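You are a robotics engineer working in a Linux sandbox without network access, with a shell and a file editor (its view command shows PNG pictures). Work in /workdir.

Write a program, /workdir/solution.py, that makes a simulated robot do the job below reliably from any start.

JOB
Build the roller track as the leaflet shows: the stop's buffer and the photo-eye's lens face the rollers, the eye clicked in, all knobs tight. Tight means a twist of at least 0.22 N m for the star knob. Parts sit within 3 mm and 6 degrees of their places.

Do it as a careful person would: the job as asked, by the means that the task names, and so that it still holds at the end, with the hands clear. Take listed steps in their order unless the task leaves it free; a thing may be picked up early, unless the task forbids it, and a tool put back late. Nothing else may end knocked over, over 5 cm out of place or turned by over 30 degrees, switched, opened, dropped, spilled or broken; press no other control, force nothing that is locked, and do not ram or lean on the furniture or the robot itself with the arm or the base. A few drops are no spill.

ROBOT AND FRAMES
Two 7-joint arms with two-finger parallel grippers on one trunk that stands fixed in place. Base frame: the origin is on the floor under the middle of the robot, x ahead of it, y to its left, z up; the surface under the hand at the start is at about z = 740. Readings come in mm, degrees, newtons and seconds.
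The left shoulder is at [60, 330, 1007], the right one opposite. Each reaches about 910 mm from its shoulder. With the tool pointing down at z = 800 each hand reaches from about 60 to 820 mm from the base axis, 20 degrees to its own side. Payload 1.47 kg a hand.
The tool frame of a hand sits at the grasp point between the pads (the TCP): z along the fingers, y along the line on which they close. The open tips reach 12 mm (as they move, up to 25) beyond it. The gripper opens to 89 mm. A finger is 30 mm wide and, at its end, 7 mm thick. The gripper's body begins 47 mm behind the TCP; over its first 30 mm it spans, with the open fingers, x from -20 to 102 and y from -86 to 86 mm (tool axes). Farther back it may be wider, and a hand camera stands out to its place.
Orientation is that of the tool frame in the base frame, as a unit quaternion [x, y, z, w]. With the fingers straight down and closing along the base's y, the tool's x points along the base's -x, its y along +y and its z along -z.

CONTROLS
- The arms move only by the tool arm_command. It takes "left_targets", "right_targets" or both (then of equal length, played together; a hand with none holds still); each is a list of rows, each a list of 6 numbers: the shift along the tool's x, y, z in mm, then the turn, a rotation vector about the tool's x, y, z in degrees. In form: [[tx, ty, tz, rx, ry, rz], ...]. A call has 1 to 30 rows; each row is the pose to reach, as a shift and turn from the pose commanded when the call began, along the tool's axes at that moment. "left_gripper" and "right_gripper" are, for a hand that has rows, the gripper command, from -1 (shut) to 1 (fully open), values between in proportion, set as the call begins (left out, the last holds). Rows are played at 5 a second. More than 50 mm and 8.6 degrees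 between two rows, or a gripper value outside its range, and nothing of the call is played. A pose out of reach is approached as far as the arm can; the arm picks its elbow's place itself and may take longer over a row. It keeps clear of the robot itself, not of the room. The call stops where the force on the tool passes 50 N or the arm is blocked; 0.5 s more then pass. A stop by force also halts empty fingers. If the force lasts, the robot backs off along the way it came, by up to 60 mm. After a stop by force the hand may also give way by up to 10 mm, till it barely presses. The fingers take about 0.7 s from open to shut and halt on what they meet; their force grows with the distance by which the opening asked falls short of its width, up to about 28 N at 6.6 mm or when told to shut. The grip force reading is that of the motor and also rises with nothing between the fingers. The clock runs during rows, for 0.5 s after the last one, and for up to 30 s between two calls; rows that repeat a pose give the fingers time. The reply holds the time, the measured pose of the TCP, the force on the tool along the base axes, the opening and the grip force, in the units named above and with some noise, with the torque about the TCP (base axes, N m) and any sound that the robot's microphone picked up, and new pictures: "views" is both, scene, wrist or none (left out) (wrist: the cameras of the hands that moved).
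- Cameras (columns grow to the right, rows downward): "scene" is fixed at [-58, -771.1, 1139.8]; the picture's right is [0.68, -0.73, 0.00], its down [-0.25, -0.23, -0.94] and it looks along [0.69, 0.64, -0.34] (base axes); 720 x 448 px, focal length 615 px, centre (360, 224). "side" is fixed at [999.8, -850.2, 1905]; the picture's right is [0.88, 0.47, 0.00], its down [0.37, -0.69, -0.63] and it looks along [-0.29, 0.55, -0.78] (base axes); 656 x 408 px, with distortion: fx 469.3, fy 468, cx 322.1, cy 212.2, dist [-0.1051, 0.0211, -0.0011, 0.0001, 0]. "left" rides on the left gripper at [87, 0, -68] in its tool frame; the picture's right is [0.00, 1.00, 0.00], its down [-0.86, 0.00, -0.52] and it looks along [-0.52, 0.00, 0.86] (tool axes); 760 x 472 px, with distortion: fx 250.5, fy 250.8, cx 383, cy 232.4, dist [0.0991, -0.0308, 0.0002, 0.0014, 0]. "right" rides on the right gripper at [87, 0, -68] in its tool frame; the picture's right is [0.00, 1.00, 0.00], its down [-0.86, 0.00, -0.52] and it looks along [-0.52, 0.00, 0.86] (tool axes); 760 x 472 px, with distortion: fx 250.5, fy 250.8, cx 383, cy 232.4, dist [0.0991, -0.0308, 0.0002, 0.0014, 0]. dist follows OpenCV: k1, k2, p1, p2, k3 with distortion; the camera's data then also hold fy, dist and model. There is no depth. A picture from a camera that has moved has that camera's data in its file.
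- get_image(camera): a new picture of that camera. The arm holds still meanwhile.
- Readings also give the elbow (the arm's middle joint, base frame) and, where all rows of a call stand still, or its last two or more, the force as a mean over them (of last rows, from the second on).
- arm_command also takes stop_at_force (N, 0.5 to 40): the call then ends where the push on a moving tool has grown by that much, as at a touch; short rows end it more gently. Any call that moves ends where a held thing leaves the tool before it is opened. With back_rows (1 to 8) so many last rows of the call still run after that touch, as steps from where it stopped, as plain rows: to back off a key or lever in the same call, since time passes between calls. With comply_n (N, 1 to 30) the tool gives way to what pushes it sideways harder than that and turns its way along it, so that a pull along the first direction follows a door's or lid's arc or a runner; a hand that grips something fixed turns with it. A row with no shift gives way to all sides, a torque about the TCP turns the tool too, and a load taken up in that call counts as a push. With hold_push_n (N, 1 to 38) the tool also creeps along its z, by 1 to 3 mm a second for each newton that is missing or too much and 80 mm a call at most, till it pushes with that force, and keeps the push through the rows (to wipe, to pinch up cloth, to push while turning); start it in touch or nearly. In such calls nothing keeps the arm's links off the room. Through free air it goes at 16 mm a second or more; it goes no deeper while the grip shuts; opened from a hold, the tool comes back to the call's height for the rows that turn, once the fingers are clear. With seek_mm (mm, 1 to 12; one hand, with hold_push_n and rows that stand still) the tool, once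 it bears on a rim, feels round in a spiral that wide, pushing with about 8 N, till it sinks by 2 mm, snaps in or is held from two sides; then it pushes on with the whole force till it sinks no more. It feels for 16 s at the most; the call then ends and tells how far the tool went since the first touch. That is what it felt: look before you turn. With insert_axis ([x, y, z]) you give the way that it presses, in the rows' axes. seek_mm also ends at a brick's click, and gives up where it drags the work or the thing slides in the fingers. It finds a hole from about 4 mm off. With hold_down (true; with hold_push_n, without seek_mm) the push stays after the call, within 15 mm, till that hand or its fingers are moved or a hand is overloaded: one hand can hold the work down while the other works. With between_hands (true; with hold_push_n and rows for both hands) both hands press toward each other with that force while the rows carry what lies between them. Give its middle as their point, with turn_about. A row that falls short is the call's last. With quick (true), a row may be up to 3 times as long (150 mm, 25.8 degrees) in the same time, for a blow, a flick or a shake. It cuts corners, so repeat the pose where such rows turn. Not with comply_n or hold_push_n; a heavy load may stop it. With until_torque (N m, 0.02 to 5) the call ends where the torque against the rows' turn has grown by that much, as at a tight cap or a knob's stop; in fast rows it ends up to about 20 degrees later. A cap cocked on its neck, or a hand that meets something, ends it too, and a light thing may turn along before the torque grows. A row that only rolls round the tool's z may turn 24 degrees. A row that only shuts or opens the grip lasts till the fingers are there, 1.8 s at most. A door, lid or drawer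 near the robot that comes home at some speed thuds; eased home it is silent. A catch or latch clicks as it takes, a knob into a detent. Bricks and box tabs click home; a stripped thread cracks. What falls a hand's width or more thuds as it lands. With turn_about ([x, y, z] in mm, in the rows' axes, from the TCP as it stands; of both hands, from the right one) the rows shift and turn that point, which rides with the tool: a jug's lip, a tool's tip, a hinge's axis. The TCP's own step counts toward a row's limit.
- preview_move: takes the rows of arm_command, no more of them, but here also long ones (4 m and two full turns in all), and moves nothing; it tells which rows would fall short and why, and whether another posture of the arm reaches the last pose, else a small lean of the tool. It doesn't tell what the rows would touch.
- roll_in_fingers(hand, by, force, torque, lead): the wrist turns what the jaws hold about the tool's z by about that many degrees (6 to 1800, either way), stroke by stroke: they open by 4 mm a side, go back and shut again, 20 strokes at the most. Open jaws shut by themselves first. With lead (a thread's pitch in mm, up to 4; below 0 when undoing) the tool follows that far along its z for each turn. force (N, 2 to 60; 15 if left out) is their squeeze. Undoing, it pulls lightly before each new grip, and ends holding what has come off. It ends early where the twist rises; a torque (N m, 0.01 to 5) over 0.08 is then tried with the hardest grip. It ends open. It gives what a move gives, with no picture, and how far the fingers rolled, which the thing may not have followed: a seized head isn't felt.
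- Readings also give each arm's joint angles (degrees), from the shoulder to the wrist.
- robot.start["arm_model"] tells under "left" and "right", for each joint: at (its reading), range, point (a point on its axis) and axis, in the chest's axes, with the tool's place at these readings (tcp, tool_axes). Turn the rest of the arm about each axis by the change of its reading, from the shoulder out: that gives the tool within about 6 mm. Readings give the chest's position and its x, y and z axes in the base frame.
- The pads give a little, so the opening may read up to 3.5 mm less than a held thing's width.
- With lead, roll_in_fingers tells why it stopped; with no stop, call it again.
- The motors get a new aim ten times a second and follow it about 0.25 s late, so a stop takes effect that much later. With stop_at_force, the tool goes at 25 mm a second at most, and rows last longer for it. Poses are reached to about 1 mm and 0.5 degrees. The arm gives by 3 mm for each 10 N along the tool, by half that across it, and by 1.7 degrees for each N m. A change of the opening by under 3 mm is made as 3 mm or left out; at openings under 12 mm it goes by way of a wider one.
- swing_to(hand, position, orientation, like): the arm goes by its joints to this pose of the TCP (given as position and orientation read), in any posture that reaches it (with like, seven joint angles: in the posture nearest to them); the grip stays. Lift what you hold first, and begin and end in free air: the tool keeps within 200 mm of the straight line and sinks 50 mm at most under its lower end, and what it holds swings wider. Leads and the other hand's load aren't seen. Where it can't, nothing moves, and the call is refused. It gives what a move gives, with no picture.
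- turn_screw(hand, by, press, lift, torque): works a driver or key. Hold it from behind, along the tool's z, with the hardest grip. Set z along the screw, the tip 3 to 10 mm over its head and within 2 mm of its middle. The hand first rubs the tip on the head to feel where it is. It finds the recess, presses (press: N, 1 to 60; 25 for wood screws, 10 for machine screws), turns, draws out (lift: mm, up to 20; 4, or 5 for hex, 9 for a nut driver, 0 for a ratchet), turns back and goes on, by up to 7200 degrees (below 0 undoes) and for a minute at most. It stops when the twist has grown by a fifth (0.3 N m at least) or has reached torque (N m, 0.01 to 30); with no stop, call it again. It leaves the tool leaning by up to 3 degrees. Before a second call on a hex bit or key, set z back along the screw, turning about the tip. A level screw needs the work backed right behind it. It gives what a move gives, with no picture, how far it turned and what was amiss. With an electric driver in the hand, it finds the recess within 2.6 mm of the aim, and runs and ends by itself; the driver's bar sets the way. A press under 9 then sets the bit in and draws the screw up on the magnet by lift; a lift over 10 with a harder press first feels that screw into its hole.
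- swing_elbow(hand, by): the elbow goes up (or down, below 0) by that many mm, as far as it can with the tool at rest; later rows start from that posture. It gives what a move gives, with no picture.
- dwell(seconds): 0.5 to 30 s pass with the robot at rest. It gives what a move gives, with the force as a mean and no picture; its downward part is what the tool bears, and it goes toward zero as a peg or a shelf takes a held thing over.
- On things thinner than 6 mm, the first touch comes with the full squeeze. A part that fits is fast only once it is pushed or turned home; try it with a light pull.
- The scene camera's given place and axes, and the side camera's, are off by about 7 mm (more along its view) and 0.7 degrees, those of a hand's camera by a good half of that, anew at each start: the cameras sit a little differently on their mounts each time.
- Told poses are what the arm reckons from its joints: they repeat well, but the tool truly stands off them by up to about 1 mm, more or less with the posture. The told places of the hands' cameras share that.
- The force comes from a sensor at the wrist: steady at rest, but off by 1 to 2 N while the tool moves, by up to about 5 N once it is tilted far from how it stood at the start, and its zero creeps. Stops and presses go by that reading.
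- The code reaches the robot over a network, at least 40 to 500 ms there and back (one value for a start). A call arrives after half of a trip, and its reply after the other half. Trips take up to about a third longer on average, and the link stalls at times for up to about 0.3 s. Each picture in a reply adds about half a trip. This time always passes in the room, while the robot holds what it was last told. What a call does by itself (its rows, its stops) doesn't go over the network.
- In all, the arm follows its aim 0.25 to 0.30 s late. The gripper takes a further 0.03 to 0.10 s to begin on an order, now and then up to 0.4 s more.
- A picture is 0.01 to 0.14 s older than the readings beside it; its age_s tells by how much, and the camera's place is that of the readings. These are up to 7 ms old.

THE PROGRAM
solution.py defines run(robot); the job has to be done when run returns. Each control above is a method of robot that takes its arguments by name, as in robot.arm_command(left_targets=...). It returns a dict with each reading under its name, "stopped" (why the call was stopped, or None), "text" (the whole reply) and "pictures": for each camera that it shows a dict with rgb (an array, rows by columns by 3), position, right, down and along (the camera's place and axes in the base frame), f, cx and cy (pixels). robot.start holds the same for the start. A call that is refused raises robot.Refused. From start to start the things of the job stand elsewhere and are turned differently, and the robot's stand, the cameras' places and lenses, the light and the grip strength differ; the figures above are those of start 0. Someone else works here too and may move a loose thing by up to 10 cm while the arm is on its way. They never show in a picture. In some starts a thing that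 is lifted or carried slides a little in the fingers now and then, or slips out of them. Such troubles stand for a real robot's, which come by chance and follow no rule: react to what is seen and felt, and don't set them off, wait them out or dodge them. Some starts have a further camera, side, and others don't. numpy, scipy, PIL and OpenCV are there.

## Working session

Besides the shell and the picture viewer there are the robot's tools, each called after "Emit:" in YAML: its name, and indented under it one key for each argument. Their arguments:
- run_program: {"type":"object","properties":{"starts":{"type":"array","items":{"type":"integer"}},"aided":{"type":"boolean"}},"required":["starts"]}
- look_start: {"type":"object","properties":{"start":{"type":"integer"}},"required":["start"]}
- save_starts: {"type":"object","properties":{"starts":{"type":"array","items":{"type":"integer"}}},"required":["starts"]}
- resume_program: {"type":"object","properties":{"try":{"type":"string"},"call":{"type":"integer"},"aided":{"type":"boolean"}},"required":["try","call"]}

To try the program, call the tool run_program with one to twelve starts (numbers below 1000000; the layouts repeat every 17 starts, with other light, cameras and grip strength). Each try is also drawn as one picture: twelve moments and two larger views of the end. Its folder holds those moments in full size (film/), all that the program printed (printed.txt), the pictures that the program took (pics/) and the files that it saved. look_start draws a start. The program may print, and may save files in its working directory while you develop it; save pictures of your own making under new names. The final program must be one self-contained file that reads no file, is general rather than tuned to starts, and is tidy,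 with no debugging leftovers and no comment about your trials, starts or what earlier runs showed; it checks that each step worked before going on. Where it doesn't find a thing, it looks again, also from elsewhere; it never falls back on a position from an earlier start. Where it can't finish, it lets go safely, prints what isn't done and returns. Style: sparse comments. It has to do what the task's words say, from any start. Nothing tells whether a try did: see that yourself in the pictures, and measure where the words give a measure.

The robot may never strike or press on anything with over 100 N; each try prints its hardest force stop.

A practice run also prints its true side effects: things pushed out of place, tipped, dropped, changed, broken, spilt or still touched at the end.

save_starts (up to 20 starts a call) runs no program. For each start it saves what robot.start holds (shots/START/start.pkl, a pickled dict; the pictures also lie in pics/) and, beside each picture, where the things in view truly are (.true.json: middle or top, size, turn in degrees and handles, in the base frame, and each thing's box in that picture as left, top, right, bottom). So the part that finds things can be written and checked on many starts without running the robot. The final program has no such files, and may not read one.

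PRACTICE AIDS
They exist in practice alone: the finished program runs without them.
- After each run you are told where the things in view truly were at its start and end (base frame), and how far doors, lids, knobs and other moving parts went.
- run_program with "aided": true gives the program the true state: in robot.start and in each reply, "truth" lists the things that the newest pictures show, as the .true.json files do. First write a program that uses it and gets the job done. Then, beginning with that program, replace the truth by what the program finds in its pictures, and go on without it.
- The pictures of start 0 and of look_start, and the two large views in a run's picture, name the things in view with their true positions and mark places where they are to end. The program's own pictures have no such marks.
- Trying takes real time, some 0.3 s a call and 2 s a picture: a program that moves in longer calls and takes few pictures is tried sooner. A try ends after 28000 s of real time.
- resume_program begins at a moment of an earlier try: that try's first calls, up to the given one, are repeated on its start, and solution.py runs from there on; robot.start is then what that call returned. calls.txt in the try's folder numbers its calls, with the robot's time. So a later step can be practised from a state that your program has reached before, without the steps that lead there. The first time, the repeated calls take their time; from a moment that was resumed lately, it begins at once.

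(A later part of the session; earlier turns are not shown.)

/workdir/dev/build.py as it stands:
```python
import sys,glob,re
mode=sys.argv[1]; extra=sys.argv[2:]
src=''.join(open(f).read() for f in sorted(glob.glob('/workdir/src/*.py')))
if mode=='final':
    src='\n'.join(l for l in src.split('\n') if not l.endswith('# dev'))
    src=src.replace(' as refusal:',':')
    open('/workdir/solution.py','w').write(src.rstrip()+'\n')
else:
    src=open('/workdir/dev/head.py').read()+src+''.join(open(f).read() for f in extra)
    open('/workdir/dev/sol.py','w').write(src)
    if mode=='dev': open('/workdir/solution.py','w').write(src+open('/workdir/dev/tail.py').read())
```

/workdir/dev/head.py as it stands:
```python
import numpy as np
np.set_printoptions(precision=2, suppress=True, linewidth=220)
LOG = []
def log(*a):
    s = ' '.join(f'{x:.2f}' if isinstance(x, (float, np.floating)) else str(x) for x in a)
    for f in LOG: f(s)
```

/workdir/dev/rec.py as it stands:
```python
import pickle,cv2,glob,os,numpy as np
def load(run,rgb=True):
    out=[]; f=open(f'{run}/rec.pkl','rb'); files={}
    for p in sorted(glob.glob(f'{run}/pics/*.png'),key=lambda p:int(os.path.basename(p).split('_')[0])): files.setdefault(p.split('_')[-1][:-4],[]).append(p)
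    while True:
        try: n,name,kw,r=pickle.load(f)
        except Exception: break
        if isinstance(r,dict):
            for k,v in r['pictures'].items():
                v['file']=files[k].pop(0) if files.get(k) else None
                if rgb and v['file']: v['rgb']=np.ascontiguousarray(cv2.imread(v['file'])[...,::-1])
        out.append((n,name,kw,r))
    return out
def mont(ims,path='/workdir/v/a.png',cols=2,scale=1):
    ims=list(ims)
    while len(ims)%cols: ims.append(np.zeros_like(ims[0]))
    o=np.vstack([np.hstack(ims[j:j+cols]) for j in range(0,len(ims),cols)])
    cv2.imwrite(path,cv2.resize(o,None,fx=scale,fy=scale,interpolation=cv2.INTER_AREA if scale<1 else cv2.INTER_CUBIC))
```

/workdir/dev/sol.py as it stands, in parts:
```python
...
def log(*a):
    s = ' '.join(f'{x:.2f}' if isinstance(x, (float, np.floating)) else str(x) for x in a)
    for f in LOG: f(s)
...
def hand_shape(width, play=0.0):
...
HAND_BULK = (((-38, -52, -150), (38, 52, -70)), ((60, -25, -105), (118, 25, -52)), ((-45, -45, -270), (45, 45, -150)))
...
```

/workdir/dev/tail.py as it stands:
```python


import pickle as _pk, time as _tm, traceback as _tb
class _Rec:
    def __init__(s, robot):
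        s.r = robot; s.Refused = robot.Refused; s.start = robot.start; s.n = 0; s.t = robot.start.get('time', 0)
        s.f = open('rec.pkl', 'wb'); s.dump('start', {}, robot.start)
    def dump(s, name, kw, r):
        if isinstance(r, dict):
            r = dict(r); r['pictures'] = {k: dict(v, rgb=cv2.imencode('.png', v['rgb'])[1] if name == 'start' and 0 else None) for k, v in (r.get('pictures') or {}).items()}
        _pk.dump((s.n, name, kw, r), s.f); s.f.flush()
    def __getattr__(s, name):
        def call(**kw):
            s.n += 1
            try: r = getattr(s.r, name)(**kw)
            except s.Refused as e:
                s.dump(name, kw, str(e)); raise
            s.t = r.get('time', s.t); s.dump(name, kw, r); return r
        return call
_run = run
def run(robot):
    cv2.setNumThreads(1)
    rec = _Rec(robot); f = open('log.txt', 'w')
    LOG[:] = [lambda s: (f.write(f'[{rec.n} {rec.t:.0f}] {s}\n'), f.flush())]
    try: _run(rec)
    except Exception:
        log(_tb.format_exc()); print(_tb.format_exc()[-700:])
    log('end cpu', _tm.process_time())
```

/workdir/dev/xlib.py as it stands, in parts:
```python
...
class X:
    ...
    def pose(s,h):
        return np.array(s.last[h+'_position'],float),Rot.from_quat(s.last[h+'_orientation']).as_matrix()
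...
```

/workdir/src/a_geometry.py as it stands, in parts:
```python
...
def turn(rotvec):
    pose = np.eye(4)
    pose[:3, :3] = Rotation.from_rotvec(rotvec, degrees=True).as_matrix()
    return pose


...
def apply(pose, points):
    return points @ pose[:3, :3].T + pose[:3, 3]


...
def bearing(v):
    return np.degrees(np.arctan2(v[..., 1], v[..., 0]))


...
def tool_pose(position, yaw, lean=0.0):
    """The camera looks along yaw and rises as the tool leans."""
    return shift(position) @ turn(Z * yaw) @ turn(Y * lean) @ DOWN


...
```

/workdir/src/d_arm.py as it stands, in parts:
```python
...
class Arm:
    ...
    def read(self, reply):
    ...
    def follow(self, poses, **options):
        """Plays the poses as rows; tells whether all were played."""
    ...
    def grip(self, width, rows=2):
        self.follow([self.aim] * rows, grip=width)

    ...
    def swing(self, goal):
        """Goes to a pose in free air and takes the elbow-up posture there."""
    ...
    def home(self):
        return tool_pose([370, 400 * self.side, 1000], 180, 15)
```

```bash
cd /workdir && cat > dev/x2.py <<'E'
def run(robot):
    a=Arm(robot,'right'); a.swing(a.home())
    cam=np.array(robot.start['pictures']['scene']['position']); al=np.array(robot.start['pictures']['scene']['along'])
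    p=cam+al*400; p[2]=1010
    yaw=bearing(al)
    for y,ws in ((yaw,(88.7,60,46,33,20,0)),(yaw+90,(33,)),(yaw+180,(33,))):
        g=tool_pose(p,y,0) @ turn(Y*0)
        a.swing(g)
        for w in ws:
            a.grip(w,5); a.follow([a.aim],views='scene'); log(y,w,a.width,a.pose[:3,3])
E
python3 dev/build.py dev dev/x2.py
```

```text
(no output)
```

Emit:
run_program:
  starts: [0]
  aided: true

```text
start 0: the program ran to its end; ended at 37 s after 20 calls; force stops 0; side effects: none; picture: runs/007_start0/film.png
truly, at the start (base frame, mm): track frame middle [562.0, 77.0, 802.0], turned -91.0 degrees; steel roller middle [599.0, 388.0, 770.0], turned 8.0 degrees; rubber roller middle [799.0, 453.0, 759.0], turned -150.0 degrees; steel roller middle [480.0, 372.0, 770.0], turned 8.0 degrees; steel roller middle [658.0, 396.0, 770.0], turned 8.0 degrees; steel roller middle [539.0, 380.0, 770.0], turned 8.0 degrees; end stop middle [340.0, -146.0, 773.0], turned 178.0 degrees; guide rail middle [570.0, -495.0, 749.0], turned -3.0 degrees; spacer middle [508.0, -150.0, 756.0], turned -97.0 degrees; spacer middle [396.0, -112.0, 756.0], turned -71.0 degrees; guide rail middle [617.0, -232.0, 749.0], turned 180.0 degrees; spacer middle [589.0, -436.0, 756.0], turned 98.0 degrees; spacer middle [655.0, -326.0, 756.0], turned 77.0 degrees; photo-eye middle [689.0, -164.0, 750.0], turned -47.0 degrees; star knob middle [561.0, -134.0, 755.0], turned 72.0 degrees; star knob middle [597.0, -304.0, 755.0], turned 97.0 degrees
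truly, at the end (base frame, mm): track frame middle [562.0, 77.0, 802.0], turned -91.0 degrees; steel roller middle [599.0, 388.0, 770.0], turned 8.0 degrees; rubber roller middle [799.0, 453.0, 759.0], turned -150.0 degrees; steel roller middle [480.0, 372.0, 770.0], turned 8.0 degrees; steel roller middle [658.0, 396.0, 770.0], turned 8.0 degrees; steel roller middle [539.0, 380.0, 770.0], turned 8.0 degrees; end stop middle [340.0, -146.0, 773.0], turned 178.0 degrees; guide rail middle [570.0, -495.0, 749.0], turned -3.0 degrees; spacer middle [508.0, -150.0, 756.0], turned -97.0 degrees; spacer middle [396.0, -112.0, 756.0], turned -71.0 degrees; guide rail middle [617.0, -232.0, 749.0], turned 180.0 degrees; spacer middle [589.0, -436.0, 756.0], turned 98.0 degrees; spacer middle [655.0, -326.0, 756.0], turned 77.0 degrees; photo-eye middle [689.0, -164.0, 750.0], turned -47.0 degrees; star knob middle [561.0, -134.0, 755.0], turned 72.0 degrees; star knob middle [597.0, -304.0, 755.0], turned 97.0 degrees
```

```bash
cd /workdir/dev && cat > t.py <<'E'
from off import *
R=load('/workdir/runs/007_start0')
class Rb: start=R[0][3]
a=Arm(Rb,'right'); ims=[]
for n,name,kw,r in R[1:]:
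    if not r['pictures']: continue
    a.read(r); p=r['pictures']['scene']; Rm=np.c_[p['right'],p['down'],p['along']]
    def pr(P):
        l=(apply(a.pose,P)-p['position'])@Rm; return l[:,:2]/l[:,2:]*p['f']+[p['cx'],p['cy']]
    z=2; im=cv2.resize(p['rgb'][...,::-1],None,fx=z,fy=z,interpolation=cv2.INTER_CUBIC)
    im=(255*(im/255.)**.6).astype(np.uint8)
    for lo,hi in hand_shape(a.width).boxes+[tuple(map(np.array,b)) for b in HAND_BULK]:
        c=pr(np.array(list(product(*zip(lo,hi))),float))*z
        cv2.polylines(im,[cv2.convexHull(c.astype(np.int32))],True,(0,0,255),1)
    u,v=(pr(np.zeros((1,3)))[0]*z).astype(int)
    im=cv2.copyMakeBorder(im,400,400,400,400,0)
    ims.append(im[v+400-460:v+400+110,u+400-330:u+400+330]); print(a.width,u,v)
mont([ims[i] for i in (0,2,3,5,6,7)],cols=3)
E
python3 t.py
```

```text
88.7 719 432
59.8 719 432
45.9 719 432
32.6 719 432
20.1 719 432
0.0 719 432
32.6 719 432
32.6 719 433
```

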